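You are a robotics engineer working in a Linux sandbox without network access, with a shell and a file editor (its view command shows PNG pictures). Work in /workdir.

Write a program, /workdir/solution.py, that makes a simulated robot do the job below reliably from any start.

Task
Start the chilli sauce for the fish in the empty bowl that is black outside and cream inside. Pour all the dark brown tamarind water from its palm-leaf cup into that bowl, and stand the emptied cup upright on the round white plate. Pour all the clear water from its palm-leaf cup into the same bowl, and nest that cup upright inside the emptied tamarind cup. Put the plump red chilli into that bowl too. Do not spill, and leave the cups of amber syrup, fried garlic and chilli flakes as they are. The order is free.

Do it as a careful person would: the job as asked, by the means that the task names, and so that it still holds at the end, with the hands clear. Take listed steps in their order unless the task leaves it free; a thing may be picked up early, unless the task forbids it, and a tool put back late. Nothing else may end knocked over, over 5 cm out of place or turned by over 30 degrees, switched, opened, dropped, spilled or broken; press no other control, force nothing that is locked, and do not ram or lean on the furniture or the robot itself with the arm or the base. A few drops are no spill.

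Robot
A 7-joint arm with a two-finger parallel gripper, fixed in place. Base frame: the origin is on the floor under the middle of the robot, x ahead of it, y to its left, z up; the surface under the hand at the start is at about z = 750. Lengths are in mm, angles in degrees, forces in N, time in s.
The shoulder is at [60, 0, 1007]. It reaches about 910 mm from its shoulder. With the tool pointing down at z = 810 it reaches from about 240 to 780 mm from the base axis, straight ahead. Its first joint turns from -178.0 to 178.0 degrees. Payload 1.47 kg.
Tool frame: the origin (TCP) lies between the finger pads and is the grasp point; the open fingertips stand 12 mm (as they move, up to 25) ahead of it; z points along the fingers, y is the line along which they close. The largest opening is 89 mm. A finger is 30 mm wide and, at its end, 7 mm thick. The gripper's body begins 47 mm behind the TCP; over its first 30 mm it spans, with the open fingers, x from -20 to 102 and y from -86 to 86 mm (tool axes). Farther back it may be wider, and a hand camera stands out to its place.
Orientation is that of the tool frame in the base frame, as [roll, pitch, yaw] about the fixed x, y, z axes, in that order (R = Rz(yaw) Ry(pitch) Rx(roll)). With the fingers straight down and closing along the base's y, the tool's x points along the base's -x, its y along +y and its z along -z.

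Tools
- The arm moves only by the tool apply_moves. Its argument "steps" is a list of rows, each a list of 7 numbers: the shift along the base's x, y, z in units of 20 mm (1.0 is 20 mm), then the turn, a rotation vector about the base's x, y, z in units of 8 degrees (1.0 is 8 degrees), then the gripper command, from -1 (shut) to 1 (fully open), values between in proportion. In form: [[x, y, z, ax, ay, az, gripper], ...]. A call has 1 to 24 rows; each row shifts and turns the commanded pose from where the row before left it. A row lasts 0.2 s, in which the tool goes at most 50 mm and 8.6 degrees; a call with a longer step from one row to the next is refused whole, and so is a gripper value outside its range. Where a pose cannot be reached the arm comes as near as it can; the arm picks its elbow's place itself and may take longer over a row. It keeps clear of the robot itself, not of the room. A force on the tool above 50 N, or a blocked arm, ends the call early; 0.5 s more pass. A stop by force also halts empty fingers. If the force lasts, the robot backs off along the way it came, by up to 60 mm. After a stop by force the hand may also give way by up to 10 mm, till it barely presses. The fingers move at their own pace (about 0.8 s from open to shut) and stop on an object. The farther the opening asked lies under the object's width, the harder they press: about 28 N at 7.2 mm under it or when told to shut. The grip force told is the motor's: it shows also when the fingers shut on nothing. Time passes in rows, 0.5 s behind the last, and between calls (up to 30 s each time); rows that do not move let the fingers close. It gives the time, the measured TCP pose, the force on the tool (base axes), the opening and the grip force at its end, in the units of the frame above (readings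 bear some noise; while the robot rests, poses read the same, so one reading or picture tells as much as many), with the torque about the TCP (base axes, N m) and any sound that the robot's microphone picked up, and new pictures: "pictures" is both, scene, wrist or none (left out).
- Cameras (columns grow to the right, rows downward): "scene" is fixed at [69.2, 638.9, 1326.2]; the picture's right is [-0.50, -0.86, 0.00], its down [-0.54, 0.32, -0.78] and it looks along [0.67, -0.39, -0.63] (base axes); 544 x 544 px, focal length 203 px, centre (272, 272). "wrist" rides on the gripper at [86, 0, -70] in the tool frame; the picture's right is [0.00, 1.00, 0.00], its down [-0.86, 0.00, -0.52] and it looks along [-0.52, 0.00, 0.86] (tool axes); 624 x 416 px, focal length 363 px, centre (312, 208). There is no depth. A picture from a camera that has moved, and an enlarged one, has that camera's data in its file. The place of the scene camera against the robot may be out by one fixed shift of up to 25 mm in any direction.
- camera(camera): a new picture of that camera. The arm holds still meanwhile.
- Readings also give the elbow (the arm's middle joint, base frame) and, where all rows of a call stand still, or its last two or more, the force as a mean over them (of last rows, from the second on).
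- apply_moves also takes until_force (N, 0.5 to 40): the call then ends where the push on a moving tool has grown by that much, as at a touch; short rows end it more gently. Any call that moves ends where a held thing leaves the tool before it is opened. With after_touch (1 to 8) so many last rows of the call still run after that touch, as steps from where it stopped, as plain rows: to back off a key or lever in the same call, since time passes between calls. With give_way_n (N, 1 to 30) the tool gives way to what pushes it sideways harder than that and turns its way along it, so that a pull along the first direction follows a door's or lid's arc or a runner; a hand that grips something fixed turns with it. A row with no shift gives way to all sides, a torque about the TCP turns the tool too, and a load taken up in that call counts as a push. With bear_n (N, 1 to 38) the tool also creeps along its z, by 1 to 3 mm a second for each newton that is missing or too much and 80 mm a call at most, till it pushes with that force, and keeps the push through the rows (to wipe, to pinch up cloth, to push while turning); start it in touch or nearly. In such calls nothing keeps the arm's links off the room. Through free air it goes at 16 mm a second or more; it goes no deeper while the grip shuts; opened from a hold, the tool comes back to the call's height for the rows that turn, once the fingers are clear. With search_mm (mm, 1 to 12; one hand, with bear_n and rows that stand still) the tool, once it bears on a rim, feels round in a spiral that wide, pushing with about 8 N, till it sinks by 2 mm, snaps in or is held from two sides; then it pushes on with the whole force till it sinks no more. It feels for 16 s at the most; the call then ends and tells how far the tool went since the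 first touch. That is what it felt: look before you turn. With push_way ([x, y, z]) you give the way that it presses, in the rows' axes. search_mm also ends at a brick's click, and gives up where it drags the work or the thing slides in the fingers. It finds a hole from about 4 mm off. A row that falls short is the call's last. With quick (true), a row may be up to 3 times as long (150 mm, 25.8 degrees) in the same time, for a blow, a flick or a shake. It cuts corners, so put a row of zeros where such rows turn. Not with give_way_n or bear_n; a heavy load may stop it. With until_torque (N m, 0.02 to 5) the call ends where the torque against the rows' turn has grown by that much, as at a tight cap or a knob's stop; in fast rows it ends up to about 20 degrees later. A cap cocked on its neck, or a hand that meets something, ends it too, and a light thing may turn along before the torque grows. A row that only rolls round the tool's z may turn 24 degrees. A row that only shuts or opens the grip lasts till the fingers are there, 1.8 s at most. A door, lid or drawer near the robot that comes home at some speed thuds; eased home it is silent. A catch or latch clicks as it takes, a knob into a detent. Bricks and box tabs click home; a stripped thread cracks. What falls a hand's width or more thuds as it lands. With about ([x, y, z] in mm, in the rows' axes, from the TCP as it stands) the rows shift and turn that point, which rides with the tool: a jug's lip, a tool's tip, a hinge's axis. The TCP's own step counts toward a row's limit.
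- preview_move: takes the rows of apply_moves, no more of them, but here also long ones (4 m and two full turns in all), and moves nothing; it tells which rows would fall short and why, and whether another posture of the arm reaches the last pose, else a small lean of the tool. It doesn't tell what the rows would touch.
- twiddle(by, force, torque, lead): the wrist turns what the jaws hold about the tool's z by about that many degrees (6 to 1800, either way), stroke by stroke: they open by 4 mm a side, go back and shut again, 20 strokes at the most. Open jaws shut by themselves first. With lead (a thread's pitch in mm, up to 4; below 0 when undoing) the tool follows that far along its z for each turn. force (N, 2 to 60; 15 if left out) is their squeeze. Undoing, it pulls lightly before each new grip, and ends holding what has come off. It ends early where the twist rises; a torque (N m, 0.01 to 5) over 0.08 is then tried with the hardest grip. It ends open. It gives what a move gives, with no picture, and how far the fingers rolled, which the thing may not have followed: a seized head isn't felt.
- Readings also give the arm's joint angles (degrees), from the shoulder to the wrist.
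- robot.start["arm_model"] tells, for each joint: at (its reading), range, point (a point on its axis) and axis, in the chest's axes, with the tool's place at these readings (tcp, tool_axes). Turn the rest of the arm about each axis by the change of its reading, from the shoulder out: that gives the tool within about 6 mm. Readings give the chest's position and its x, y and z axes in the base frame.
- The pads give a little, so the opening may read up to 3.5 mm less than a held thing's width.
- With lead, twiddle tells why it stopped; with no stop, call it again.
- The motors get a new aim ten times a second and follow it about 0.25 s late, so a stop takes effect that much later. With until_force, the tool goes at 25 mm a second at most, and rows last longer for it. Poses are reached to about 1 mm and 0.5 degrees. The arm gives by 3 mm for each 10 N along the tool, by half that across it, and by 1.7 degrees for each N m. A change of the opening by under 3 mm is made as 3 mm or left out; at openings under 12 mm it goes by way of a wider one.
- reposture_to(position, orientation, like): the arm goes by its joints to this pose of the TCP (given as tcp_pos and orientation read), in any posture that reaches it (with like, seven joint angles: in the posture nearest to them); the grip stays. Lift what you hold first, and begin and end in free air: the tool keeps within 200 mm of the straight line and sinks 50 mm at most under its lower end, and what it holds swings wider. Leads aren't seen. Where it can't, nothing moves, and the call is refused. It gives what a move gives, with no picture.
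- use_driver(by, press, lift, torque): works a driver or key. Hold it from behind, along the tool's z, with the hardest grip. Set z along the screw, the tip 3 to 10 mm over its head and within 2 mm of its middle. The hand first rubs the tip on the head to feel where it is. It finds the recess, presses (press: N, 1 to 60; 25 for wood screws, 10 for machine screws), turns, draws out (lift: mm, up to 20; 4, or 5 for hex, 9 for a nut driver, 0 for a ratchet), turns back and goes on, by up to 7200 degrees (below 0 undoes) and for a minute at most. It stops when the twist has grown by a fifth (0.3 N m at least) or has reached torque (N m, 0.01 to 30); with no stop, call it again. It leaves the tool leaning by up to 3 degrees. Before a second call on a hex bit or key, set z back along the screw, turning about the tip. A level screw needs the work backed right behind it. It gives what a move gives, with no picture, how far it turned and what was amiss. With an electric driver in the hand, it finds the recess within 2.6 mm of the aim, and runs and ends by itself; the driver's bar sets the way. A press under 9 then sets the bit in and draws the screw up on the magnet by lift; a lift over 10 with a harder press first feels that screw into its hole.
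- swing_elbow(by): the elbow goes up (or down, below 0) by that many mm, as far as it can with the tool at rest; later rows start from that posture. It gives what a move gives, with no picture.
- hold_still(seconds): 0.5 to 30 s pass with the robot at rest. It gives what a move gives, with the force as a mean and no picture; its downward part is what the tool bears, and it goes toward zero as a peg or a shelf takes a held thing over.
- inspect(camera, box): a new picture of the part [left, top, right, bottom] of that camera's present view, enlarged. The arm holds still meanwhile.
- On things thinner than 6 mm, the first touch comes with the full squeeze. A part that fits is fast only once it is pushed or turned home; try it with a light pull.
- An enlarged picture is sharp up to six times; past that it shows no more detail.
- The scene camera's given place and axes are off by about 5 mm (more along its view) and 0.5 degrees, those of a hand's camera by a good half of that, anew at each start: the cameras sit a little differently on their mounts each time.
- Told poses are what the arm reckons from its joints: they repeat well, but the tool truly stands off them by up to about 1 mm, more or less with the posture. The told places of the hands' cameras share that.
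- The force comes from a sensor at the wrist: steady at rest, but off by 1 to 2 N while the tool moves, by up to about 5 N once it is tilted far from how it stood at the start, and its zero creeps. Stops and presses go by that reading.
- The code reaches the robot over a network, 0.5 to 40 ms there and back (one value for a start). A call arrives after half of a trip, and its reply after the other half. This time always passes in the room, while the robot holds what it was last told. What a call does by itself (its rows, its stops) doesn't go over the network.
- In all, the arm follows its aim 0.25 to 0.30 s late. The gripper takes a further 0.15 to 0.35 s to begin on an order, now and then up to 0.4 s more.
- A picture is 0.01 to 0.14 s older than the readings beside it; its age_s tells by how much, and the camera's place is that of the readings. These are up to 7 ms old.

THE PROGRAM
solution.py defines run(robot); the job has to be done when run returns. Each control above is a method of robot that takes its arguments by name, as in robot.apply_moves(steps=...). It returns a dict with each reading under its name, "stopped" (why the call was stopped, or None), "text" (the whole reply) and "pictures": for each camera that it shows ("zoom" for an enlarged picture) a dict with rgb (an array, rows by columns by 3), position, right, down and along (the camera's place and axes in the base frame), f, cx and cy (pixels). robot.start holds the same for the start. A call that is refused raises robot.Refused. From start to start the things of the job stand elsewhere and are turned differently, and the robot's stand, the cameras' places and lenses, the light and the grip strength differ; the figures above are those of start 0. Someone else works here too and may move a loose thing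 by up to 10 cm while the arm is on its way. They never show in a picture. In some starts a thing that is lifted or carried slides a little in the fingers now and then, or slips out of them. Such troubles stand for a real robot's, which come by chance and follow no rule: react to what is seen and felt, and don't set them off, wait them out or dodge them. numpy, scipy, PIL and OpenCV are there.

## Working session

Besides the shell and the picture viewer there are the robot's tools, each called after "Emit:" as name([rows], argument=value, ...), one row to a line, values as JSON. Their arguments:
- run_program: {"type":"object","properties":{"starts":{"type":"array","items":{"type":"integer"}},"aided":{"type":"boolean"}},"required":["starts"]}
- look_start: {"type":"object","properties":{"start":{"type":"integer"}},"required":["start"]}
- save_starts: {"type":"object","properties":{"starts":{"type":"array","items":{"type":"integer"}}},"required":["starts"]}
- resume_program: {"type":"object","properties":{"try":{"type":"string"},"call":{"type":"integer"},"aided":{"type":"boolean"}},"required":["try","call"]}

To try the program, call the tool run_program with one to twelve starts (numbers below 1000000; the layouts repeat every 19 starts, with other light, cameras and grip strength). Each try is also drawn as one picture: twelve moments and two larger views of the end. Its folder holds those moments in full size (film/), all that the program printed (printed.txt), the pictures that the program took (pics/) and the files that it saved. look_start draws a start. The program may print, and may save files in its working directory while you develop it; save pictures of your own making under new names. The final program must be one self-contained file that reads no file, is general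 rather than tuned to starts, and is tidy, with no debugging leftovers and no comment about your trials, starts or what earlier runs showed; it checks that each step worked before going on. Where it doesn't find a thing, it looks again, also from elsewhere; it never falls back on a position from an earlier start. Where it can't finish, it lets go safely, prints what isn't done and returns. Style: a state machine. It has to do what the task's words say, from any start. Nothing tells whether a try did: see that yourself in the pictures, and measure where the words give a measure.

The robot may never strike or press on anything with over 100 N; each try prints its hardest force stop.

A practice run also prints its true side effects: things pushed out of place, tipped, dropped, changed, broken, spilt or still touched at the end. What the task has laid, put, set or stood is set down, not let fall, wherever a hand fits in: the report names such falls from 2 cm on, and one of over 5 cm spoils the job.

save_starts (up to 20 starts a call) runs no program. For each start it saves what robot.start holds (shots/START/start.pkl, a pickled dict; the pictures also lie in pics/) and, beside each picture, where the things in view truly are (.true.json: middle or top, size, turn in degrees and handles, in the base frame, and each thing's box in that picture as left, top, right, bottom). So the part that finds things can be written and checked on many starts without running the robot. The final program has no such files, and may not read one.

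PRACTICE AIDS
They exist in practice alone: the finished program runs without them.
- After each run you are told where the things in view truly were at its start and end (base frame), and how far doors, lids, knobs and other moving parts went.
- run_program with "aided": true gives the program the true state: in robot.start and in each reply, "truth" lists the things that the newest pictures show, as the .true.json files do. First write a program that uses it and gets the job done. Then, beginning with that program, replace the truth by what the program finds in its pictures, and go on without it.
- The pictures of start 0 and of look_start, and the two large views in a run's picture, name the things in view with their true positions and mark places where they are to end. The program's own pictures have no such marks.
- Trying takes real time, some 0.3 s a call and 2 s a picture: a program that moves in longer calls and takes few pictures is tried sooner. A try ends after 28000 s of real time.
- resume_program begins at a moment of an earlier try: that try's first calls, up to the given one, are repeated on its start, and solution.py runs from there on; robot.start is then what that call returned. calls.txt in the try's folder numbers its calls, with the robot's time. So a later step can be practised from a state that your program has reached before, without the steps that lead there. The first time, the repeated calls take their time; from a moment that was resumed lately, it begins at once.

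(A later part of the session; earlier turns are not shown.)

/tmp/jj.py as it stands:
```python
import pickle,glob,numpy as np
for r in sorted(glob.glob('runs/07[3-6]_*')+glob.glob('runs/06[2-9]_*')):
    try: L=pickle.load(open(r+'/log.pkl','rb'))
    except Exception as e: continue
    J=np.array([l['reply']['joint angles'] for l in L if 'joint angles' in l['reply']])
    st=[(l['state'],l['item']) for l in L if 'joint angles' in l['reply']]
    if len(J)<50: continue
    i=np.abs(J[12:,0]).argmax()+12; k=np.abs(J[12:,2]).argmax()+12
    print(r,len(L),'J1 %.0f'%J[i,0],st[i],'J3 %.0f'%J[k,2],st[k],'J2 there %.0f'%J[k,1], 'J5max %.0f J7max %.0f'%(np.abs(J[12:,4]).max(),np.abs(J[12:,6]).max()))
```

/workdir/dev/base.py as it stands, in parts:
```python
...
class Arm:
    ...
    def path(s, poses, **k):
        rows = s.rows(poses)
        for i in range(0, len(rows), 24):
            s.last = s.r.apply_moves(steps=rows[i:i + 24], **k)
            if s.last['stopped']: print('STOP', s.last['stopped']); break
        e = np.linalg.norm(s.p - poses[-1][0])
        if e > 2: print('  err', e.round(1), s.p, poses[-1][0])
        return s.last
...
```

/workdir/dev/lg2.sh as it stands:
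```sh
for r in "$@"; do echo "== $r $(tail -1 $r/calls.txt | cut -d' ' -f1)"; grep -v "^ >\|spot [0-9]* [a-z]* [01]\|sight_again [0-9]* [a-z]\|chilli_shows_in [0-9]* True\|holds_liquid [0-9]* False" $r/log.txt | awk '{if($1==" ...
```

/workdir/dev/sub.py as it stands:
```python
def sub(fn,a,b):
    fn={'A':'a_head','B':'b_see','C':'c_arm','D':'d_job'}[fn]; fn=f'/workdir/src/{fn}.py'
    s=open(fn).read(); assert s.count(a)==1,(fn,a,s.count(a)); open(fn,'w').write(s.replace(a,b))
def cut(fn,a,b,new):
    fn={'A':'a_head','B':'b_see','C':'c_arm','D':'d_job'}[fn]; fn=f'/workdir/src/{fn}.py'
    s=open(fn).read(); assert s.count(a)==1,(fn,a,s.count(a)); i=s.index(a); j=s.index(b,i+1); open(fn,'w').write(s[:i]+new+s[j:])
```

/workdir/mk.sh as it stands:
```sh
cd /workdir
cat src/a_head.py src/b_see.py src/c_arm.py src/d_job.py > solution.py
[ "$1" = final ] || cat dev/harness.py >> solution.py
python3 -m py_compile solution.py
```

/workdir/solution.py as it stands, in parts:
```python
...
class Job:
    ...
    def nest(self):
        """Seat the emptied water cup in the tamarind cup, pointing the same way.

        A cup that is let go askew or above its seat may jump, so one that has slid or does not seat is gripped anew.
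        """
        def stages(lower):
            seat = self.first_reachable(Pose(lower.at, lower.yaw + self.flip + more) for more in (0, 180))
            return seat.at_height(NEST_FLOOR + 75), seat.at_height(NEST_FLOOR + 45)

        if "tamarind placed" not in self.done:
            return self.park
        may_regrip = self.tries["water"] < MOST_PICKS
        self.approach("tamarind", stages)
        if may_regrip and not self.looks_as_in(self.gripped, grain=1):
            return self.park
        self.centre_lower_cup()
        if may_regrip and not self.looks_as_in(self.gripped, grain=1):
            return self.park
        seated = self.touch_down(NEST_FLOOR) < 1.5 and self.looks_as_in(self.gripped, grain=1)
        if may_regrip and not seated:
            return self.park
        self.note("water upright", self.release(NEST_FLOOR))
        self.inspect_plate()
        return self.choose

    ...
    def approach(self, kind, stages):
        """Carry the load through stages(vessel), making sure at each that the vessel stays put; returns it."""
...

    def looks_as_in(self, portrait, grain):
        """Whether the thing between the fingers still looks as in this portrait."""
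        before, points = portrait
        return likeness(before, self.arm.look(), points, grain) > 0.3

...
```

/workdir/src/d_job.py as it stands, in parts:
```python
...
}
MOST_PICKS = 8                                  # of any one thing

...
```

```bash
cd /workdir && python3 - <<'E'
import sys; sys.path.insert(0,'dev')
from sub import *
sub('D','''        self.approach("tamarind", stages)
        if may_regrip and not self.looks_as_in(self.gripped, grain=1):''','''        self.approach("tamarind", stages)
        if may_regrip and not self.looks_as_in(self.gripped, grain=1, least=0.4):''')
sub('D','''    def looks_as_in(self, portrait, grain):''','''    def looks_as_in(self, portrait, grain, least=0.3):''')
sub('D','''points, grain) > 0.3''','''points, grain) > least''')
E
sh mk.sh; cat >> solution.py <<'E'

_lk=likeness; _cnt=[0]
def likeness(*a):
    r=_lk(*a)
    if a[3]==1:
        _cnt[0]+=1
        if _cnt[0]==3: return -1.0
    return r
E
python3 -m py_compile solution.py
```

```text
(no output)
```

Emit:
run_program(starts=[2006,1074,58,65,2008,2009,2010,2011,2012,2013])

```text
start 2006: the program ran to its end; ended at 367 s after 230 calls; force stops 0; side effects: none; picture: runs/078_start2006/film.png
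truly, at the start (base frame, mm): tamarind cup middle [622.0, 344.0, 772.0], turned -124.0 degrees; cereal bowl middle [345.0, 179.0, 784.0], turned -176.0 degrees; side plate middle [473.0, 538.0, 760.0], turned 92.0 degrees; water cup middle [597.0, 61.0, 774.0], turned 86.0 degrees; plump red chilli middle [346.0, -114.0, 759.0], turned 15.0 degrees
truly, at the end (base frame, mm): tamarind cup middle [475.0, 534.0, 778.0], turned -40.0 degrees; cereal bowl middle [345.0, 179.0, 784.0], turned -176.0 degrees; side plate middle [473.0, 538.0, 760.0], turned 92.0 degrees; water cup middle [474.0, 535.0, 786.0], turned -40.0 degrees; plump red chilli middle [348.0, 178.0, 772.0], turned 47.0 degrees; palm syrup cup middle [712.0, 54.0, 770.0], turned -110.0 degrees

start 1074: the program ran to its end; ended at 316 s after 204 calls; force stops 0; side effects: none; picture: runs/078_start1074/film.png
truly, at the start (base frame, mm): tamarind cup middle [683.0, 312.0, 772.0], turned -104.0 degrees; cereal bowl middle [480.0, 220.0, 784.0], turned -58.0 degrees; side plate middle [378.0, 468.0, 760.0], turned 159.0 degrees; water cup middle [668.0, 181.0, 774.0], turned -53.0 degrees; plump red chilli middle [393.0, -82.0, 759.0], turned -31.0 degrees; cap middle [687.0, 571.0, 1034.0], turned -90.0 degrees
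truly, at the end (base frame, mm): tamarind cup middle [379.0, 469.0, 778.0], turned -34.0 degrees; cereal bowl middle [480.0, 220.0, 784.0], turned -58.0 degrees; side plate middle [378.0, 468.0, 760.0], turned 159.0 degrees; water cup middle [379.0, 469.0, 786.0], turned -34.0 degrees; plump red chilli middle [484.0, 220.0, 772.0], turned 36.0 degrees; palm syrup cup middle [712.0, 4.0, 770.0], turned -110.0 degrees

start 58: the program ran to its end; ended at 280 s after 175 calls; force stops 0; side effects: none; picture: runs/078_start58/film.png
truly, at the start (base frame, mm): tamarind cup middle [620.0, 214.0, 772.0], turned 5.0 degrees; cereal bowl middle [321.0, -62.0, 784.0], turned -139.0 degrees; side plate middle [405.0, 219.0, 760.0], turned 116.0 degrees; water cup middle [542.0, 16.0, 774.0], turned 175.0 degrees; plump red chilli middle [592.0, -196.0, 759.0], turned -3.0 degrees; palm syrup cup middle [662.0, -46.0, 770.0], turned -110.0 degrees
truly, at the end (base frame, mm): tamarind cup middle [405.0, 217.0, 778.0], turned 122.0 degrees; cereal bowl middle [321.0, -62.0, 784.0], turned -139.0 degrees; side plate middle [405.0, 219.0, 760.0], turned 116.0 degrees; water cup middle [405.0, 216.0, 786.0], turned 122.0 degrees; plump red chilli middle [323.0, -64.0, 771.0], turned -7.0 degrees; cap middle [637.0, 521.0, 1034.0], turned -90.0 degrees; garlic cup middle [625.0, 370.0, 770.0], turned 28.0 degrees; palm syrup cup middle [662.0, -46.0, 770.0], turned -110.0 degrees; small banana leaf middle [772.0, 255.0, 771.0], its own corners [[714.0, 347.0, 775.0], [714.0, 170.0, 774.0], [828.0, 165.0, 770.0], [838.0, 341.0, 770.0]], 100% lying open

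start 65: the program ran to its end; ended at 403 s after 249 calls; force stops 0; side effects: none; picture: runs/078_start65/film.png
truly, at the start (base frame, mm): tamarind cup middle [582.0, 274.0, 772.0], turned 2.0 degrees; cereal bowl middle [273.0, -92.0, 784.0], turned 97.0 degrees; side plate middle [359.0, 317.0, 760.0], turned -43.0 degrees; water cup middle [605.0, 148.0, 774.0], turned 16.0 degrees; plump red chilli middle [395.0, -233.0, 759.0], turned 138.0 degrees
truly, at the end (base frame, mm): tamarind cup middle [355.0, 321.0, 778.0], turned 136.0 degrees; cereal bowl middle [273.0, -91.0, 784.0], turned 98.0 degrees; side plate middle [359.0, 317.0, 760.0], turned -43.0 degrees; water cup middle [356.0, 321.0, 786.0], turned 136.0 degrees; plump red chilli middle [269.0, -90.0, 771.0], turned 149.0 degrees; palm syrup cup middle [662.0, 4.0, 770.0], turned -110.0 degrees

start 2008: the program ran to its end; ended at 277 s after 172 calls; force stops 0; side effects: none; picture: runs/078_start2008/film.png
truly, at the start (base frame, mm): tamarind cup middle [512.0, 340.0, 772.0], turned -90.0 degrees; cereal bowl middle [433.0, 134.0, 784.0], turned -91.0 degrees; side plate middle [306.0, 334.0, 760.0], turned 86.0 degrees; water cup middle [549.0, -58.0, 774.0], turned -105.0 degrees; plump red chilli middle [392.0, -138.0, 759.0], turned 166.0 degrees
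truly, at the end (base frame, mm): tamarind cup middle [306.0, 334.0, 778.0], turned -35.0 degrees; cereal bowl middle [433.0, 134.0, 784.0], turned -91.0 degrees; side plate middle [306.0, 334.0, 760.0], turned 86.0 degrees; water cup middle [305.0, 334.0, 786.0], turned -35.0 degrees; plump red chilli middle [429.0, 134.0, 771.0], turned -159.0 degrees; garlic cup middle [626.0, 370.0, 770.0], turned 28.0 degrees; palm syrup cup middle [662.0, -46.0, 770.0], turned -110.0 degrees; small banana leaf middle [772.0, 255.0, 771.0], its own corners [[715.0, 347.0, 775.0], [714.0, 170.0, 774.0], [828.0, 165.0, 770.0], [838.0, 341.0, 770.0]], 100% lying open

start 2009: the program ran to its end; ended at 288 s after 174 calls; force stops 0; side effects: none; picture: runs/078_start2009/film.png
truly, at the start (base frame, mm): tamarind cup middle [597.0, 355.0, 772.0], turned 175.0 degrees; cereal bowl middle [378.0, 112.0, 784.0], turned -16.0 degrees; side plate middle [376.0, 445.0, 760.0], turned -143.0 degrees; water cup middle [573.0, 226.0, 774.0], turned -66.0 degrees; plump red chilli middle [590.0, -156.0, 759.0], turned 123.0 degrees; cap middle [637.0, 621.0, 1034.0], turned -90.0 degrees
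truly, at the end (base frame, mm): tamarind cup middle [375.0, 446.0, 778.0], turned -35.0 degrees; cereal bowl middle [378.0, 112.0, 784.0], turned -16.0 degrees; side plate middle [376.0, 445.0, 760.0], turned -143.0 degrees; water cup middle [374.0, 446.0, 786.0], turned -34.0 degrees; plump red chilli middle [374.0, 113.0, 771.0], turned -163.0 degrees; palm syrup cup middle [662.0, 54.0, 770.0], turned -110.0 degrees

start 2010: the program ran to its end; ended at 336 s after 205 calls; force stops 0; side effects: none; picture: runs/078_start2010/film.png
truly, at the start (base frame, mm): tamarind cup middle [633.0, 312.0, 772.0], turned -104.0 degrees; cereal bowl middle [479.0, 3.0, 784.0], turned 106.0 degrees; side plate middle [311.0, 399.0, 760.0], turned 117.0 degrees; water cup middle [496.0, 272.0, 774.0], turned -84.0 degrees; plump red chilli middle [314.0, -289.0, 759.0], turned -107.0 degrees
truly, at the end (base frame, mm): tamarind cup middle [306.0, 398.0, 778.0], turned -30.0 degrees; cereal bowl middle [479.0, 3.0, 784.0], turned 106.0 degrees; side plate middle [311.0, 399.0, 760.0], turned 117.0 degrees; water cup middle [306.0, 398.0, 786.0], turned -30.0 degrees; plump red chilli middle [482.0, -2.0, 771.0], turned 4.0 degrees; palm syrup cup middle [662.0, 4.0, 770.0], turned -110.0 degrees

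start 2011: the program ran to its end; ended at 288 s after 175 calls; force stops 0; side effects: none; picture: runs/078_start2011/film.png
truly, at the start (base frame, mm): tamarind cup middle [459.0, 210.0, 772.0], turned -173.0 degrees; cereal bowl middle [449.0, 13.0, 784.0], turned 94.0 degrees; side plate middle [492.0, 531.0, 760.0], turned 98.0 degrees; water cup middle [608.0, 141.0, 774.0], turned -175.0 degrees; plump red chilli middle [554.0, -182.0, 759.0], turned -130.0 degrees
truly, at the end (base frame, mm): tamarind cup middle [480.0, 528.0, 778.0], turned -40.0 degrees; cereal bowl middle [446.0, 15.0, 784.0], turned 95.0 degrees; side plate middle [492.0, 531.0, 760.0], turned 98.0 degrees; water cup middle [480.0, 528.0, 786.0], turned -39.0 degrees; plump red chilli middle [443.0, 15.0, 771.0], turned 173.0 degrees; cap middle [687.0, 521.0, 1034.0], turned -90.0 degrees; garlic cup middle [676.0, 370.0, 770.0], turned 28.0 degrees; palm syrup cup middle [712.0, -46.0, 770.0], turned -110.0 degrees

start 2012: the program ran to its end; ended at 326 s after 206 calls; force stops 0; side effects: none; picture: runs/078_start2012/film.png
truly, at the start (base frame, mm): tamarind cup middle [575.0, 254.0, 772.0], turned -170.0 degrees; cereal bowl middle [441.0, -83.0, 784.0], turned 102.0 degrees; side plate middle [396.0, 482.0, 760.0], turned -112.0 degrees; water cup middle [621.0, 146.0, 774.0], turned 172.0 degrees; plump red chilli middle [278.0, -183.0, 759.0], turned -49.0 degrees
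truly, at the end (base frame, mm): tamarind cup middle [393.0, 480.0, 778.0], turned -36.0 degrees; cereal bowl middle [441.0, -83.0, 784.0], turned 102.0 degrees; side plate middle [396.0, 482.0, 760.0], turned -112.0 degrees; water cup middle [393.0, 481.0, 786.0], turned -35.0 degrees; plump red chilli middle [443.0, -87.0, 771.0], turned -4.0 degrees; cap middle [637.0, 521.0, 1034.0], turned -90.0 degrees; garlic cup middle [626.0, 370.0, 770.0], turned 28.0 degrees; palm syrup cup middle [662.0, -46.0, 770.0], turned -110.0 degrees; small banana leaf middle [772.0, 255.0, 771.0], its own corners [[715.0, 347.0, 775.0], [714.0, 170.0, 774.0], [828.0, 165.0, 770.0], [838.0, 341.0, 770.0]], 100% lying open

start 2013: the program ran to its end; ended at 454 s after 291 calls; force stops 0; side effects: none; picture: runs/078_start2013/film.png
truly, at the start (base frame, mm): tamarind cup middle [501.0, 391.0, 772.0], turned 87.0 degrees; cereal bowl middle [366.0, 140.0, 784.0], turned -21.0 degrees; side plate middle [317.0, 390.0, 760.0], turned -117.0 degrees; water cup middle [593.0, 201.0, 774.0], turned -35.0 degrees; plump red chilli middle [393.0, -260.0, 759.0], turned -113.0 degrees
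truly, at the end (base frame, mm): tamarind cup middle [314.0, 392.0, 778.0], turned 149.0 degrees; cereal bowl middle [366.0, 140.0, 784.0], turned -21.0 degrees; side plate middle [317.0, 390.0, 760.0], turned -117.0 degrees; water cup middle [315.0, 392.0, 786.0], turned 149.0 degrees; plump red chilli middle [368.0, 143.0, 772.0], turned 29.0 degrees; palm syrup cup middle [662.0, 54.0, 770.0], turned -110.0 degrees
```

```bash
cd /workdir; sh dev/lg2.sh runs/078_* | cut -c1-420; grep -c raise_elbow runs/078_*/log.txt; grep -A1 -h "> raise_elbow" runs/078_*/log.txt | cut -c1-120; sed -i "s#^for r in sorted.*#for r in sorted(glob.glob('runs/078_*')):#" /tmp/jj.py; python3 /tmp/jj.py; cat dev/ends.py; python3 dev/ends.py runs/078_*
```

```text
== runs/078_start1074 204
|td -0.1 3:0.95 g0.00 |td -0.4 3:0.76 1:0.72 1:0.75 |td 0.1 1:-1.00 |td 0.0 3:0.93 1:0.02 r-12 |td -2.5 3:0.89 1:0.75 1:0.75 |td -0.0 1:0.75 3:0.97 g0.62 g0.61 
== runs/078_start2006 230
|td -0.5 3:0.78 g0.00 |td 0.4 3:0.75 1:0.02 |td -0.4 3:0.77 1:-0.00 |td -0.6 3:0.70 1:-1.00 |td 0.1 3:0.92 1:0.67 1:0.68 |td 0.1 1:0.67 3:0.95 g0.43 g0.42 
== runs/078_start2008 172
|td 0.0 3:0.93 g0.00 |td -0.3 3:0.92 1:0.65 1:0.56 |td 0.1 1:-1.00 |td 0.2 3:0.93 1:0.65 1:0.49 |td 0.1 1:0.42 3:0.93 g0.53 g0.54 
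== runs/078_start2009 174
|td -0.6 3:0.96 g0.00 |td 0.1 3:0.84 1:0.55 1:0.51 |td 0.4 1:-1.00 |td 0.1 3:0.91 1:0.58 1:0.54 |td -0.1 1:0.54 3:0.93 g0.61 g0.53 
== runs/078_start2010 205
r-11 r-11 |td 1.5 3:0.84 g0.00 |td -0.6 3:0.72 1:0.01 |td -2.1 3:0.70 1:0.65 1:-1.00 |td -0.8 3:0.76 1:0.63 1:0.64 |td -0.3 1:0.64 3:0.92 g0.51 g0.51 
== runs/078_start2011 175
|td -0.4 3:0.94 g0.00 |td -0.1 3:0.83 1:0.53 1:0.40 |td 0.4 1:-1.00 |td -0.0 3:0.89 1:0.47 1:0.45 |td 0.1 1:0.44 3:0.94 g0.49 g0.50 
== runs/078_start2012 206
|td -0.4 3:0.89 g0.00 r12 |td 0.1 3:0.74 1:0.48 1:0.48 |td 0.2 1:-1.00 |td -0.1 3:0.83 r12 r12 1:-0.02 r12 |td -3.9 3:0.84 1:0.55 1:0.52 |td -0.2 1:0.53 3:0.92 g0.49 g0.40 
== runs/078_start2013 291
|td -0.3 3:0.97 g0.00 |td 0.5 3:0.76 1:0.19 |td -1.0 3:0.80 1:0.33 |td -0.4 3:0.81 1:-1.00 |td 0.1 3:0.92 1:0.28 |td -0.6 3:0.87 1:0.72 1:-0.12 r-10 |td -2.9 3:0.90 1:0.71 1:0.72 |td 0.2 1:0.72 3:0.95 g0.62 g0.57 
== runs/078_start58 175
|td 0.0 3:0.96 g0.01 |td 0.1 3:0.89 1:0.62 1:0.61 |td 0.2 1:-1.00 |td -0.0 3:0.93 1:0.61 1:0.60 |td 0.1 1:0.61 3:0.93 g0.50 g0.51 
== runs/078_start65 249
r-12 r-12 r-12 r-12 r-12 r-12 |td 2.5 3:0.85 g0.01 r-11 |td -0.3 3:0.85 1:0.74 1:0.71 |td -0.2 1:-1.00 |td -0.1 3:0.92 1:-0.08 r-12 |td -2.7 3:0.90 1:0.69 1:-0.10 r-15 |td -3.3 3:0.85 1:0.65 1:0.66 |td 0.0 1:0.66 3:0.97 g0.56 g0.56 
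runs/078_start1074/log.txt:0
runs/078_start2006/log.txt:1
runs/078_start2008/log.txt:0
runs/078_start2009/log.txt:0
runs/078_start2010/log.txt:0
runs/078_start2011/log.txt:0
runs/078_start2012/log.txt:0
runs/078_start2013/log.txt:0
runs/078_start58/log.txt:1
runs/078_start65/log.txt:1
 > raise_elbow water call 192 t 311.1 J [93.6, 17.9, -46.1, 120.2, 16.7, 48.5, -11.7]
 > pick water call 194 t 315.8 J [28.2, -31.4, -0.5, 124.3, -16.3, 60.2, 32.7]
--
 > raise_elbow water call 102 t 175.1 J [54.0, 29.1, -42.3, 109.2, 25.0, 51.1, -16.7]
 > pick water call 105 t 180.7 J [28.3, -31.7, -0.6, 124.5, -16.3, 60.1, 32.7]
--
 > raise_elbow water call 111 t 195.3 J [87.3, 42.1, -64.4, 109.8, 33.2, 54.6, -18.8]
 > pick water call 114 t 201.6 J [28.7, -31.8, -1.0, 124.7, -16.5, 60.0, 32.5]
runs/078_start1074 204 J1 74 ('pour', 'water') J3 -29 ('pick', 'chilli') J2 there -1 J5max 59 J7max 145
runs/078_start2006 230 J1 112 ('park', 'water') J3 -65 ('park', 'water') J2 there 11 J5max 65 J7max 167
runs/078_start2008 172 J1 49 ('stand', 'tamarind') J3 -44 ('pick', 'chilli') J2 there -14 J5max 65 J7max 158
runs/078_start2009 174 J1 104 ('pour', 'water') J3 -118 ('pour', 'water') J2 there -42 J5max 53 J7max 158
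runs/078_start2010 205 J1 41 ('stand', 'tamarind') J3 -40 ('pick', 'chilli') J2 there -9 J5max 65 J7max 155
runs/078_start2011 175 J1 69 ('pick', 'water') J3 -42 ('pour', 'water') J2 there 2 J5max 68 J7max 162
runs/078_start2012 206 J1 62 ('park', 'water') J3 -46 ('pour', 'water') J2 there -8 J5max 67 J7max 161
runs/078_start2013 291 J1 61 ('stand', 'tamarind') J3 -44 ('pour', 'tamarind') J2 there 28 J5max 64 J7max 166
runs/078_start58 175 J1 62 ('raise_elbow', 'water') J3 -106 ('pour', 'water') J2 there -69 J5max 35 J7max 114
runs/078_start65 249 J1 102 ('stand', 'tamarind') J3 -107 ('pour', 'water') J2 there -86 J5max 44 J7max 161
import sys,glob,cv2,json,numpy as np
tiles=[]
for run in sys.argv[1:]:
    fs=sorted(glob.glob(run+'/pics/*_wrist.png'))[-2:]
    row=[]
    for f in fs:
        im=cv2.imread(f)[60:330,162:462]; im=cv2.resize(im,(210,189),interpolation=cv2.INTER_AREA); row.append(im)
    t=np.hstack(row); cv2.putText(t,run.split('start')[1],(2,14),0,0.55,(0,255,255),2); tiles.append(t)
while len(tiles)%3: tiles.append(tiles[0]*0)
cv2.imwrite('/tmp/e.png',np.vstack([np.hstack(tiles[i:i+3]) for i in range(0,len(tiles),3)])); print('ok')
ok
```

View /tmp/e.png

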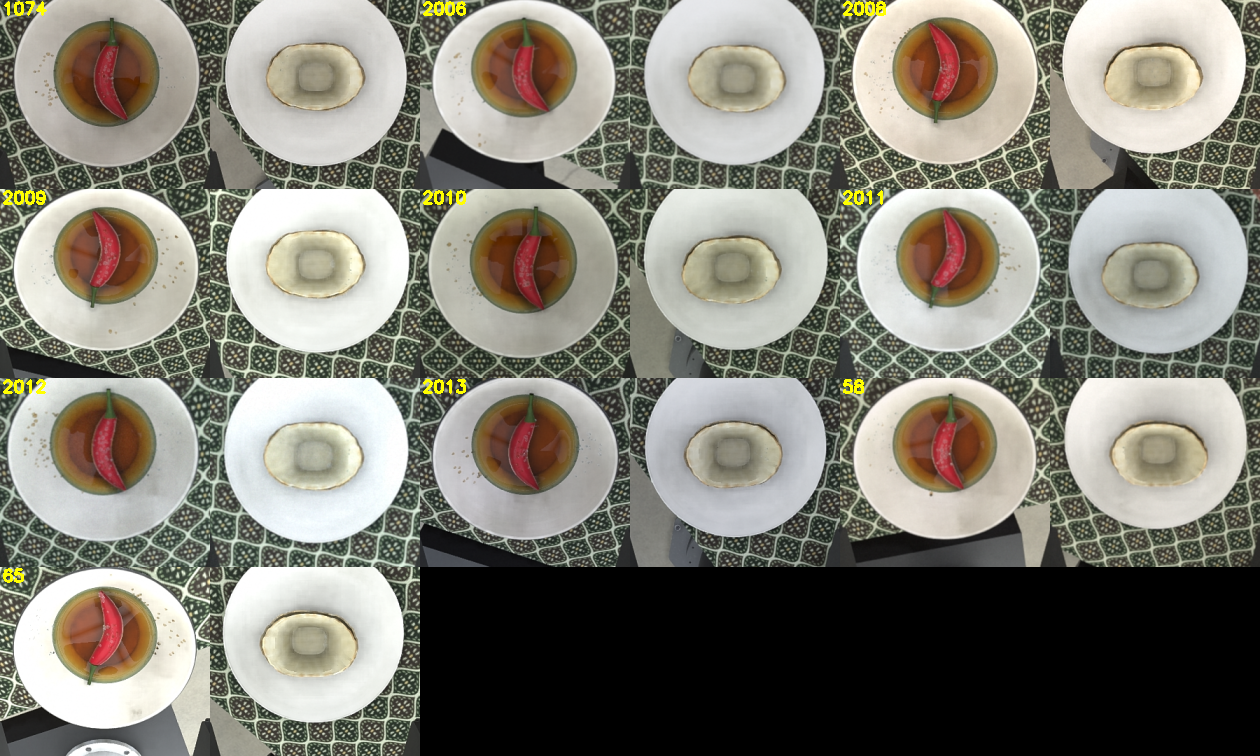

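```bash
cd /workdir && sed -i 's/^MOST_PICKS = 8    /MOST_PICKS = 10   /' src/d_job.py && grep -n "^MOST_PICKS" src/d_job.py && sh mk.sh final && cp solution.py dev/final_v3.py && awk 'length>120' solution.py | wc -l && grep -n "harness\|_lk\|open(\|pickle\|truth" solution.py; python3 -m pyflakes solution.py 2>&1 | head; wc -l solution.py; tail -5 solution.py
```

```text
16:MOST_PICKS = 10                                 # of any one thing
0
python3.13: No module named pyflakes
1357 solution.py
        raise Setback("the arm cannot tip the cup over the bowl")


def run(robot):
    Job(robot).run()
```

Emit:
run_program(starts=[5000,5001,5002,5003,5004,5005,5006,5007,5008,5009])

```text
start 5000: the program ran to its end; ended at 388 s after 229 calls; force stops 0; side effects: tamarind cup tipped; spilled 39 ml or g; something was spilt; picture: runs/079_start5000/film.png
truly, at the start (base frame, mm): tamarind cup middle [633.0, 312.0, 772.0], turned -104.0 degrees; cereal bowl middle [421.0, 3.0, 784.0], turned -6.0 degrees; side plate middle [335.0, 519.0, 760.0], turned -149.0 degrees; water cup middle [501.0, 268.0, 774.0], turned 2.0 degrees; plump red chilli middle [326.0, -169.0, 759.0], turned 68.0 degrees; cap middle [637.0, 571.0, 1034.0], turned -90.0 degrees
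truly, at the end (base frame, mm): tamarind cup middle [651.0, 310.0, 777.0], turned -110.0 degrees; cereal bowl middle [419.0, 4.0, 784.0], turned -6.0 degrees; side plate middle [335.0, 519.0, 760.0], turned -149.0 degrees; water cup middle [455.0, 374.0, 774.0], turned 44.0 degrees; plump red chilli middle [407.0, 7.0, 772.0], turned 177.0 degrees; palm syrup cup middle [662.0, 4.0, 770.0], turned -110.0 degrees
pick: the thing slipped out of the fingers
The tamarind cup was full when it fell; some may have been spilt.
pick: the tamarind cannot be found
pick: the tamarind cannot be found
pick: the tamarind cannot be found
pick: the tamarind cannot be found
pick: the tamarind cannot be found
pick: the tamarind cannot be found
pick: the tamarind cannot be found
pick: the tamarind cannot be found
pick: the tamarind cannot be found
Not done: the tamarind water is not all in the bowl.
Not done: the tamarind cup does not stand on the plate.
Not done: the water cup is not nested in the tamarind cup.
Not done: the water cup was not seen to come to rest upright.

start 5001: the program ran to its end; ended at 360 s after 198 calls; force stops 0; side effects: none; picture: runs/079_start5001/film.png
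truly, at the start (base frame, mm): tamarind cup middle [581.0, 262.0, 772.0], turned -65.0 degrees; cereal bowl middle [333.0, 56.0, 784.0], turned -70.0 degrees; side plate middle [391.0, 520.0, 760.0], turned 52.0 degrees; water cup middle [607.0, 150.0, 774.0], turned 6.0 degrees; plump red chilli middle [543.0, 34.0, 759.0], turned -108.0 degrees
truly, at the end (base frame, mm): tamarind cup middle [392.0, 520.0, 778.0], turned -33.0 degrees; cereal bowl middle [333.0, 56.0, 784.0], turned -69.0 degrees; side plate middle [391.0, 520.0, 760.0], turned 52.0 degrees; water cup middle [607.0, 150.0, 774.0], turned 6.0 degrees; plump red chilli middle [321.0, 60.0, 772.0], turned -172.0 degrees; palm syrup cup middle [662.0, 4.0, 770.0], turned -110.0 degrees
pick: the water cannot be found
pick: the water cannot be found
pick: the water cannot be found
pick: the water cannot be found
pick: the water cannot be found
pick: the water cannot be found
pick: the water cannot be found
pick: the water cannot be found
pick: the water cannot be found
pick: the water cannot be found
Not done: the clear water is not all in the bowl.
Not done: the water cup is not nested in the tamarind cup.
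Not done: the water cup was not seen to come to rest upright.

start 5002: the program ran to its end; ended at 230 s after 139 calls; force stops 0; side effects: none; picture: runs/079_start5002/film.png
truly, at the start (base frame, mm): tamarind cup middle [621.0, 347.0, 772.0], turned -72.0 degrees; cereal bowl middle [424.0, 76.0, 784.0], turned -5.0 degrees; side plate middle [383.0, 495.0, 760.0], turned -116.0 degrees; water cup middle [615.0, 221.0, 774.0], turned -169.0 degrees; plump red chilli middle [278.0, 29.0, 759.0], turned 169.0 degrees
truly, at the end (base frame, mm): tamarind cup middle [382.0, 496.0, 778.0], turned -33.0 degrees; cereal bowl middle [423.0, 76.0, 784.0], turned -4.0 degrees; side plate middle [383.0, 495.0, 760.0], turned -116.0 degrees; water cup middle [381.0, 497.0, 786.0], turned -33.0 degrees; plump red chilli middle [420.0, 76.0, 771.0], turned -173.0 degrees; palm syrup cup middle [662.0, 54.0, 770.0], turned -110.0 degrees

start 5003: the program ran to its end; ended at 233 s after 141 calls; force stops 0; side effects: none; picture: runs/079_start5003/film.png
truly, at the start (base frame, mm): tamarind cup middle [583.0, 277.0, 772.0], turned 5.0 degrees; cereal bowl middle [340.0, 131.0, 784.0], turned -92.0 degrees; side plate middle [309.0, 350.0, 760.0], turned -1.0 degrees; water cup middle [531.0, -57.0, 774.0], turned 87.0 degrees; plump red chilli middle [373.0, -328.0, 759.0], turned 151.0 degrees
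truly, at the end (base frame, mm): tamarind cup middle [309.0, 350.0, 778.0], turned 145.0 degrees; cereal bowl middle [340.0, 131.0, 784.0], turned -92.0 degrees; side plate middle [309.0, 350.0, 760.0], turned -1.0 degrees; water cup middle [309.0, 350.0, 786.0], turned 145.0 degrees; plump red chilli middle [336.0, 130.0, 771.0], turned -160.0 degrees; palm syrup cup middle [662.0, 4.0, 770.0], turned -110.0 degrees

start 5004: the program ran to its end; ended at 234 s after 141 calls; force stops 0; side effects: none; picture: runs/079_start5004/film.png
truly, at the start (base frame, mm): tamarind cup middle [466.0, 355.0, 772.0], turned -86.0 degrees; cereal bowl middle [457.0, 150.0, 784.0], turned -71.0 degrees; side plate middle [408.0, 607.0, 760.0], turned -106.0 degrees; water cup middle [618.0, 197.0, 774.0], turned -122.0 degrees; plump red chilli middle [561.0, -148.0, 759.0], turned -118.0 degrees
truly, at the end (base frame, mm): tamarind cup middle [393.0, 587.0, 778.0], turned -27.0 degrees; cereal bowl middle [456.0, 150.0, 784.0], turned -71.0 degrees; side plate middle [408.0, 607.0, 760.0], turned -106.0 degrees; water cup middle [392.0, 587.0, 786.0], turned -27.0 degrees; plump red chilli middle [454.0, 145.0, 771.0], turned -166.0 degrees; palm syrup cup middle [662.0, 54.0, 770.0], turned -110.0 degrees

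start 5005: the program ran to its end; ended at 250 s after 149 calls; force stops 0; side effects: none; picture: runs/079_start5005/film.png
truly, at the start (base frame, mm): tamarind cup middle [582.0, 274.0, 772.0], turned 2.0 degrees; cereal bowl middle [273.0, -92.0, 784.0], turned 97.0 degrees; side plate middle [359.0, 317.0, 760.0], turned -43.0 degrees; water cup middle [605.0, 148.0, 774.0], turned 16.0 degrees; plump red chilli middle [395.0, -233.0, 759.0], turned 138.0 degrees; palm syrup cup middle [662.0, 4.0, 770.0], turned -110.0 degrees
truly, at the end (base frame, mm): tamarind cup middle [359.0, 321.0, 778.0], turned 138.0 degrees; cereal bowl middle [273.0, -91.0, 784.0], turned 100.0 degrees; side plate middle [359.0, 317.0, 760.0], turned -43.0 degrees; water cup middle [359.0, 320.0, 786.0], turned 138.0 degrees; plump red chilli middle [271.0, -88.0, 771.0], turned 152.0 degrees; palm syrup cup middle [662.0, 4.0, 770.0], turned -110.0 degrees

start 5006: the program ran to its end; ended at 240 s after 142 calls; force stops 0; side effects: none; picture: runs/079_start5006/film.png
truly, at the start (base frame, mm): tamarind cup middle [655.0, 228.0, 772.0], turned -20.0 degrees; cereal bowl middle [473.0, -12.0, 784.0], turned -148.0 degrees; side plate middle [382.0, 294.0, 760.0], turned -132.0 degrees; water cup middle [630.0, 112.0, 774.0], turned -104.0 degrees; plump red chilli middle [420.0, -189.0, 759.0], turned -58.0 degrees; cap middle [687.0, 521.0, 1034.0], turned -90.0 degrees
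truly, at the end (base frame, mm): tamarind cup middle [381.0, 293.0, 778.0], turned 135.0 degrees; cereal bowl middle [473.0, -12.0, 784.0], turned -148.0 degrees; side plate middle [382.0, 294.0, 760.0], turned -132.0 degrees; water cup middle [381.0, 293.0, 786.0], turned 132.0 degrees; plump red chilli middle [476.0, -13.0, 771.0], turned 4.0 degrees; cap middle [687.0, 521.0, 1034.0], turned -90.0 degrees; garlic cup middle [676.0, 370.0, 770.0], turned 28.0 degrees; palm syrup cup middle [712.0, -46.0, 770.0], turned -110.0 degrees

start 5007: the program ran to its end; ended at 238 s after 149 calls; force stops 0; side effects: none; picture: runs/079_start5007/film.png
truly, at the start (base frame, mm): tamarind cup middle [683.0, 312.0, 772.0], turned -104.0 degrees; cereal bowl middle [480.0, 220.0, 784.0], turned -58.0 degrees; side plate middle [378.0, 468.0, 760.0], turned 159.0 degrees; water cup middle [668.0, 181.0, 774.0], turned -53.0 degrees; plump red chilli middle [393.0, -82.0, 759.0], turned -31.0 degrees
truly, at the end (base frame, mm): tamarind cup middle [381.0, 469.0, 778.0], turned -34.0 degrees; cereal bowl middle [480.0, 220.0, 784.0], turned -58.0 degrees; side plate middle [378.0, 468.0, 760.0], turned 159.0 degrees; water cup middle [381.0, 469.0, 786.0], turned -34.0 degrees; plump red chilli middle [484.0, 219.0, 771.0], turned 36.0 degrees; palm syrup cup middle [712.0, 4.0, 770.0], turned -110.0 degrees

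start 5008: the program ran to its end; ended at 226 s after 139 calls; force stops 0; side effects: none; picture: runs/079_start5008/film.png
truly, at the start (base frame, mm): tamarind cup middle [622.0, 344.0, 772.0], turned -124.0 degrees; cereal bowl middle [345.0, 179.0, 784.0], turned -176.0 degrees; side plate middle [473.0, 538.0, 760.0], turned 92.0 degrees; water cup middle [597.0, 61.0, 774.0], turned 86.0 degrees; plump red chilli middle [346.0, -114.0, 759.0], turned 15.0 degrees
truly, at the end (base frame, mm): tamarind cup middle [468.0, 536.0, 778.0], turned -37.0 degrees; cereal bowl middle [345.0, 179.0, 784.0], turned -176.0 degrees; side plate middle [473.0, 538.0, 760.0], turned 92.0 degrees; water cup middle [468.0, 537.0, 786.0], turned -37.0 degrees; plump red chilli middle [350.0, 177.0, 771.0], turned 39.0 degrees; palm syrup cup middle [712.0, 54.0, 770.0], turned -110.0 degrees

start 5009: the program ran to its end; ended at 239 s after 146 calls; force stops 0; side effects: none; picture: runs/079_start5009/film.png
truly, at the start (base frame, mm): tamarind cup middle [683.0, 362.0, 772.0], turned -104.0 degrees; cereal bowl middle [475.0, 123.0, 784.0], turned 169.0 degrees; side plate middle [467.0, 421.0, 760.0], turned -146.0 degrees; water cup middle [675.0, 228.0, 774.0], turned 116.0 degrees; plump red chilli middle [455.0, -258.0, 759.0], turned 130.0 degrees
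truly, at the end (base frame, mm): tamarind cup middle [465.0, 421.0, 778.0], turned -41.0 degrees; cereal bowl middle [472.0, 124.0, 784.0], turned 170.0 degrees; side plate middle [467.0, 421.0, 760.0], turned -146.0 degrees; water cup middle [464.0, 421.0, 786.0], turned -43.0 degrees; plump red chilli middle [469.0, 122.0, 772.0], turned -167.0 degrees; palm syrup cup middle [712.0, 54.0, 770.0], turned -110.0 degrees
```

```bash
cd /workdir; cat dev/lib.py; cat dev/pics.py; grep camera runs/079_start5001/calls.txt | head -40 | tr '\n' ';'; ls runs/079_start5001/pics | head -60 | tr '\n' ' '; sed -n 30,60p runs/079_start5000/calls.txt
```

```text
import sys,json,pickle,glob,time
for f in ('a_head','b_see','c_arm'): exec(open(f'/workdir/src/{f}.py').read())
np.set_printoptions(suppress=True, precision=2, linewidth=170)
def loadpic(base):
    d=json.load(open(base+'.json')); d['rgb']=np.ascontiguousarray(cv2.imread(base+'.png')[:,:,::-1]); return d
def toolpose(pic):
    r,d,a=[np.array(pic[k]) for k in ('right','down','along')]
    s,c=0.5185,0.855
    R=np.stack([-c*d-s*a,r,-s*d+c*a],1); return np.array(pic['position'])-R@CAMERA,R
def runviews(run):
    """camera calls of a run: (log entry, last reading, view)"""
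    L=pickle.load(open(run+'/log.pkl','rb'))
    fs=sorted(glob.glob(run+'/pics/*_wrist.png'))[1:]
    out=[]; last=dict(tcp_pos=[0,0,3000.],orientation=[0,0,0],width=88); k=0
    for e in L:
        if 'tcp_pos' in e['reply']: last=e['reply']
        if e['name']=='camera':
            def mkv(f=fs[k],last=last,e=e):
                pic=loadpic(f[:-4]); v=View(pic,L[-1]['err'])
                tcp=np.array(last['tcp_pos']); R=Rotation.from_euler('xyz',last['orientation'],degrees=True).as_matrix()
                if tcp[2]==3000: tcp,R=toolpose(pic)
                for s in (1,-1): v.hide(finger_points(last['width'],s)@R.T+tcp)
                v.tool=(tcp,R); v.file=f
                return v
            out.append((e,last,mkv)); k+=1
    return out
def tru(e,name):
    for t in e['reply'].get('truth',[]):
        if t['name']==name: return t
import sys,glob,cv2,numpy as np
run=sys.argv[1]
calls=[int(l.split()[0]) for l in open(run+'/calls.txt') if l.strip().endswith('camera')]
fs=sorted(glob.glob(run+'/pics/*_wrist.png'))[1:]
F=dict(zip(calls,fs)); ims=[]
for n in sys.argv[2:]:
    im=cv2.imread(F[int(n)]); cv2.putText(im,n,(2,14),0,0.5,(0,0,255),1); ims.append(im)
if len(ims)%2 and len(ims)>1: ims.append(ims[0]*0)
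cv2.imwrite('/tmp/a.png',np.vstack([np.hstack(ims[i:i+2]) for i in range(0,len(ims),2)])); print('ok')
1 0.0 s camera;4 4.2 s camera;6 7.2 s camera;8 11.8 s camera;11 26.7 s camera;14 31.1 s camera;16 32.5 s camera;22 39.5 s camera;25 45.5 s camera;27 47.1 s camera;33 57.8 s camera;36 61.8 s camera;39 67.9 s camera;41 70.2 s camera;45 74.7 s camera;48 81.5 s camera;50 83.1 s camera;55 99.7 s camera;59 107.8 s camera;61 109.4 s camera;63 114.5 s camera;66 117.2 s camera;70 124.0 s camera;73 128.0 s camera;75 130.3 s camera;77 132.8 s camera;79 135.8 s camera;81 140.0 s camera;83 145.0 s camera;86 150.5 s camera;88 154.0 s camera;91 157.9 s camera;93 162.0 s camera;95 167.1 s camera;98 172.4 s camera;100 175.9 s camera;103 179.8 s camera;105 183.9 s camera;107 189.1 s camera;110 194.7 s camera;000_scene.json 000_scene.png 000_wrist.json 000_wrist.png 001_wrist.json 001_wrist.png 004_wrist.json 004_wrist.png 007_wrist.json 007_wrist.png 009_wrist.json 009_wrist.png 013_wrist.json 013_wrist.png 017_wrist.json 017_wrist.png 019_wrist.json 019_wrist.png 026_wrist.json 026_wrist.png 030_wrist.json 030_wrist.png 032_wrist.json 032_wrist.png 040_wrist.json 040_wrist.png 043_wrist.json 043_wrist.png 047_wrist.json 047_wrist.png 049_wrist.json 049_wrist.png 054_wrist.json 054_wrist.png 058_wrist.json 058_wrist.png 060_wrist.json 060_wrist.png 067_wrist.json 067_wrist.png 072_wrist.json 072_wrist.png 075_wrist.json 075_wrist.png 077_wrist.json 077_wrist.png 081_wrist.json 081_wrist.png 086_wrist.json 086_wrist.png 089_wrist.json 089_wrist.png 091_wrist.json 091_wrist.png 094_wrist.json 094_wrist.png 096_wrist.json 096_wrist.png 099_wrist.json 099_wrist.png 30 56.6 s apply_moves
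31 58.3 s apply_moves
32 59.8 s apply_moves
33 59.8 s camera
34 61.4 s apply_moves
35 64.3 s apply_moves
36 64.3 s camera
37 68.0 s apply_moves
38 69.4 s apply_moves
39 69.4 s camera
40 71.4 s apply_moves
41 71.4 s camera
42 73.8 s apply_moves
43 74.9 s apply_moves
44 76.0 s apply_moves
45 76.0 s camera
46 78.4 s apply_moves
47 79.7 s apply_moves
48 80.9 s apply_moves
49 82.3 s apply_moves
50 86.0 s apply_moves
51 86.0 s camera
52 89.9 s apply_moves
53 89.9 s camera
54 91.6 s apply_moves
55 91.6 s camera
56 93.1 s apply_moves
57 95.8 s apply_moves
58 95.8 s camera
59 98.7 s apply_moves
60 98.7 s camera
```

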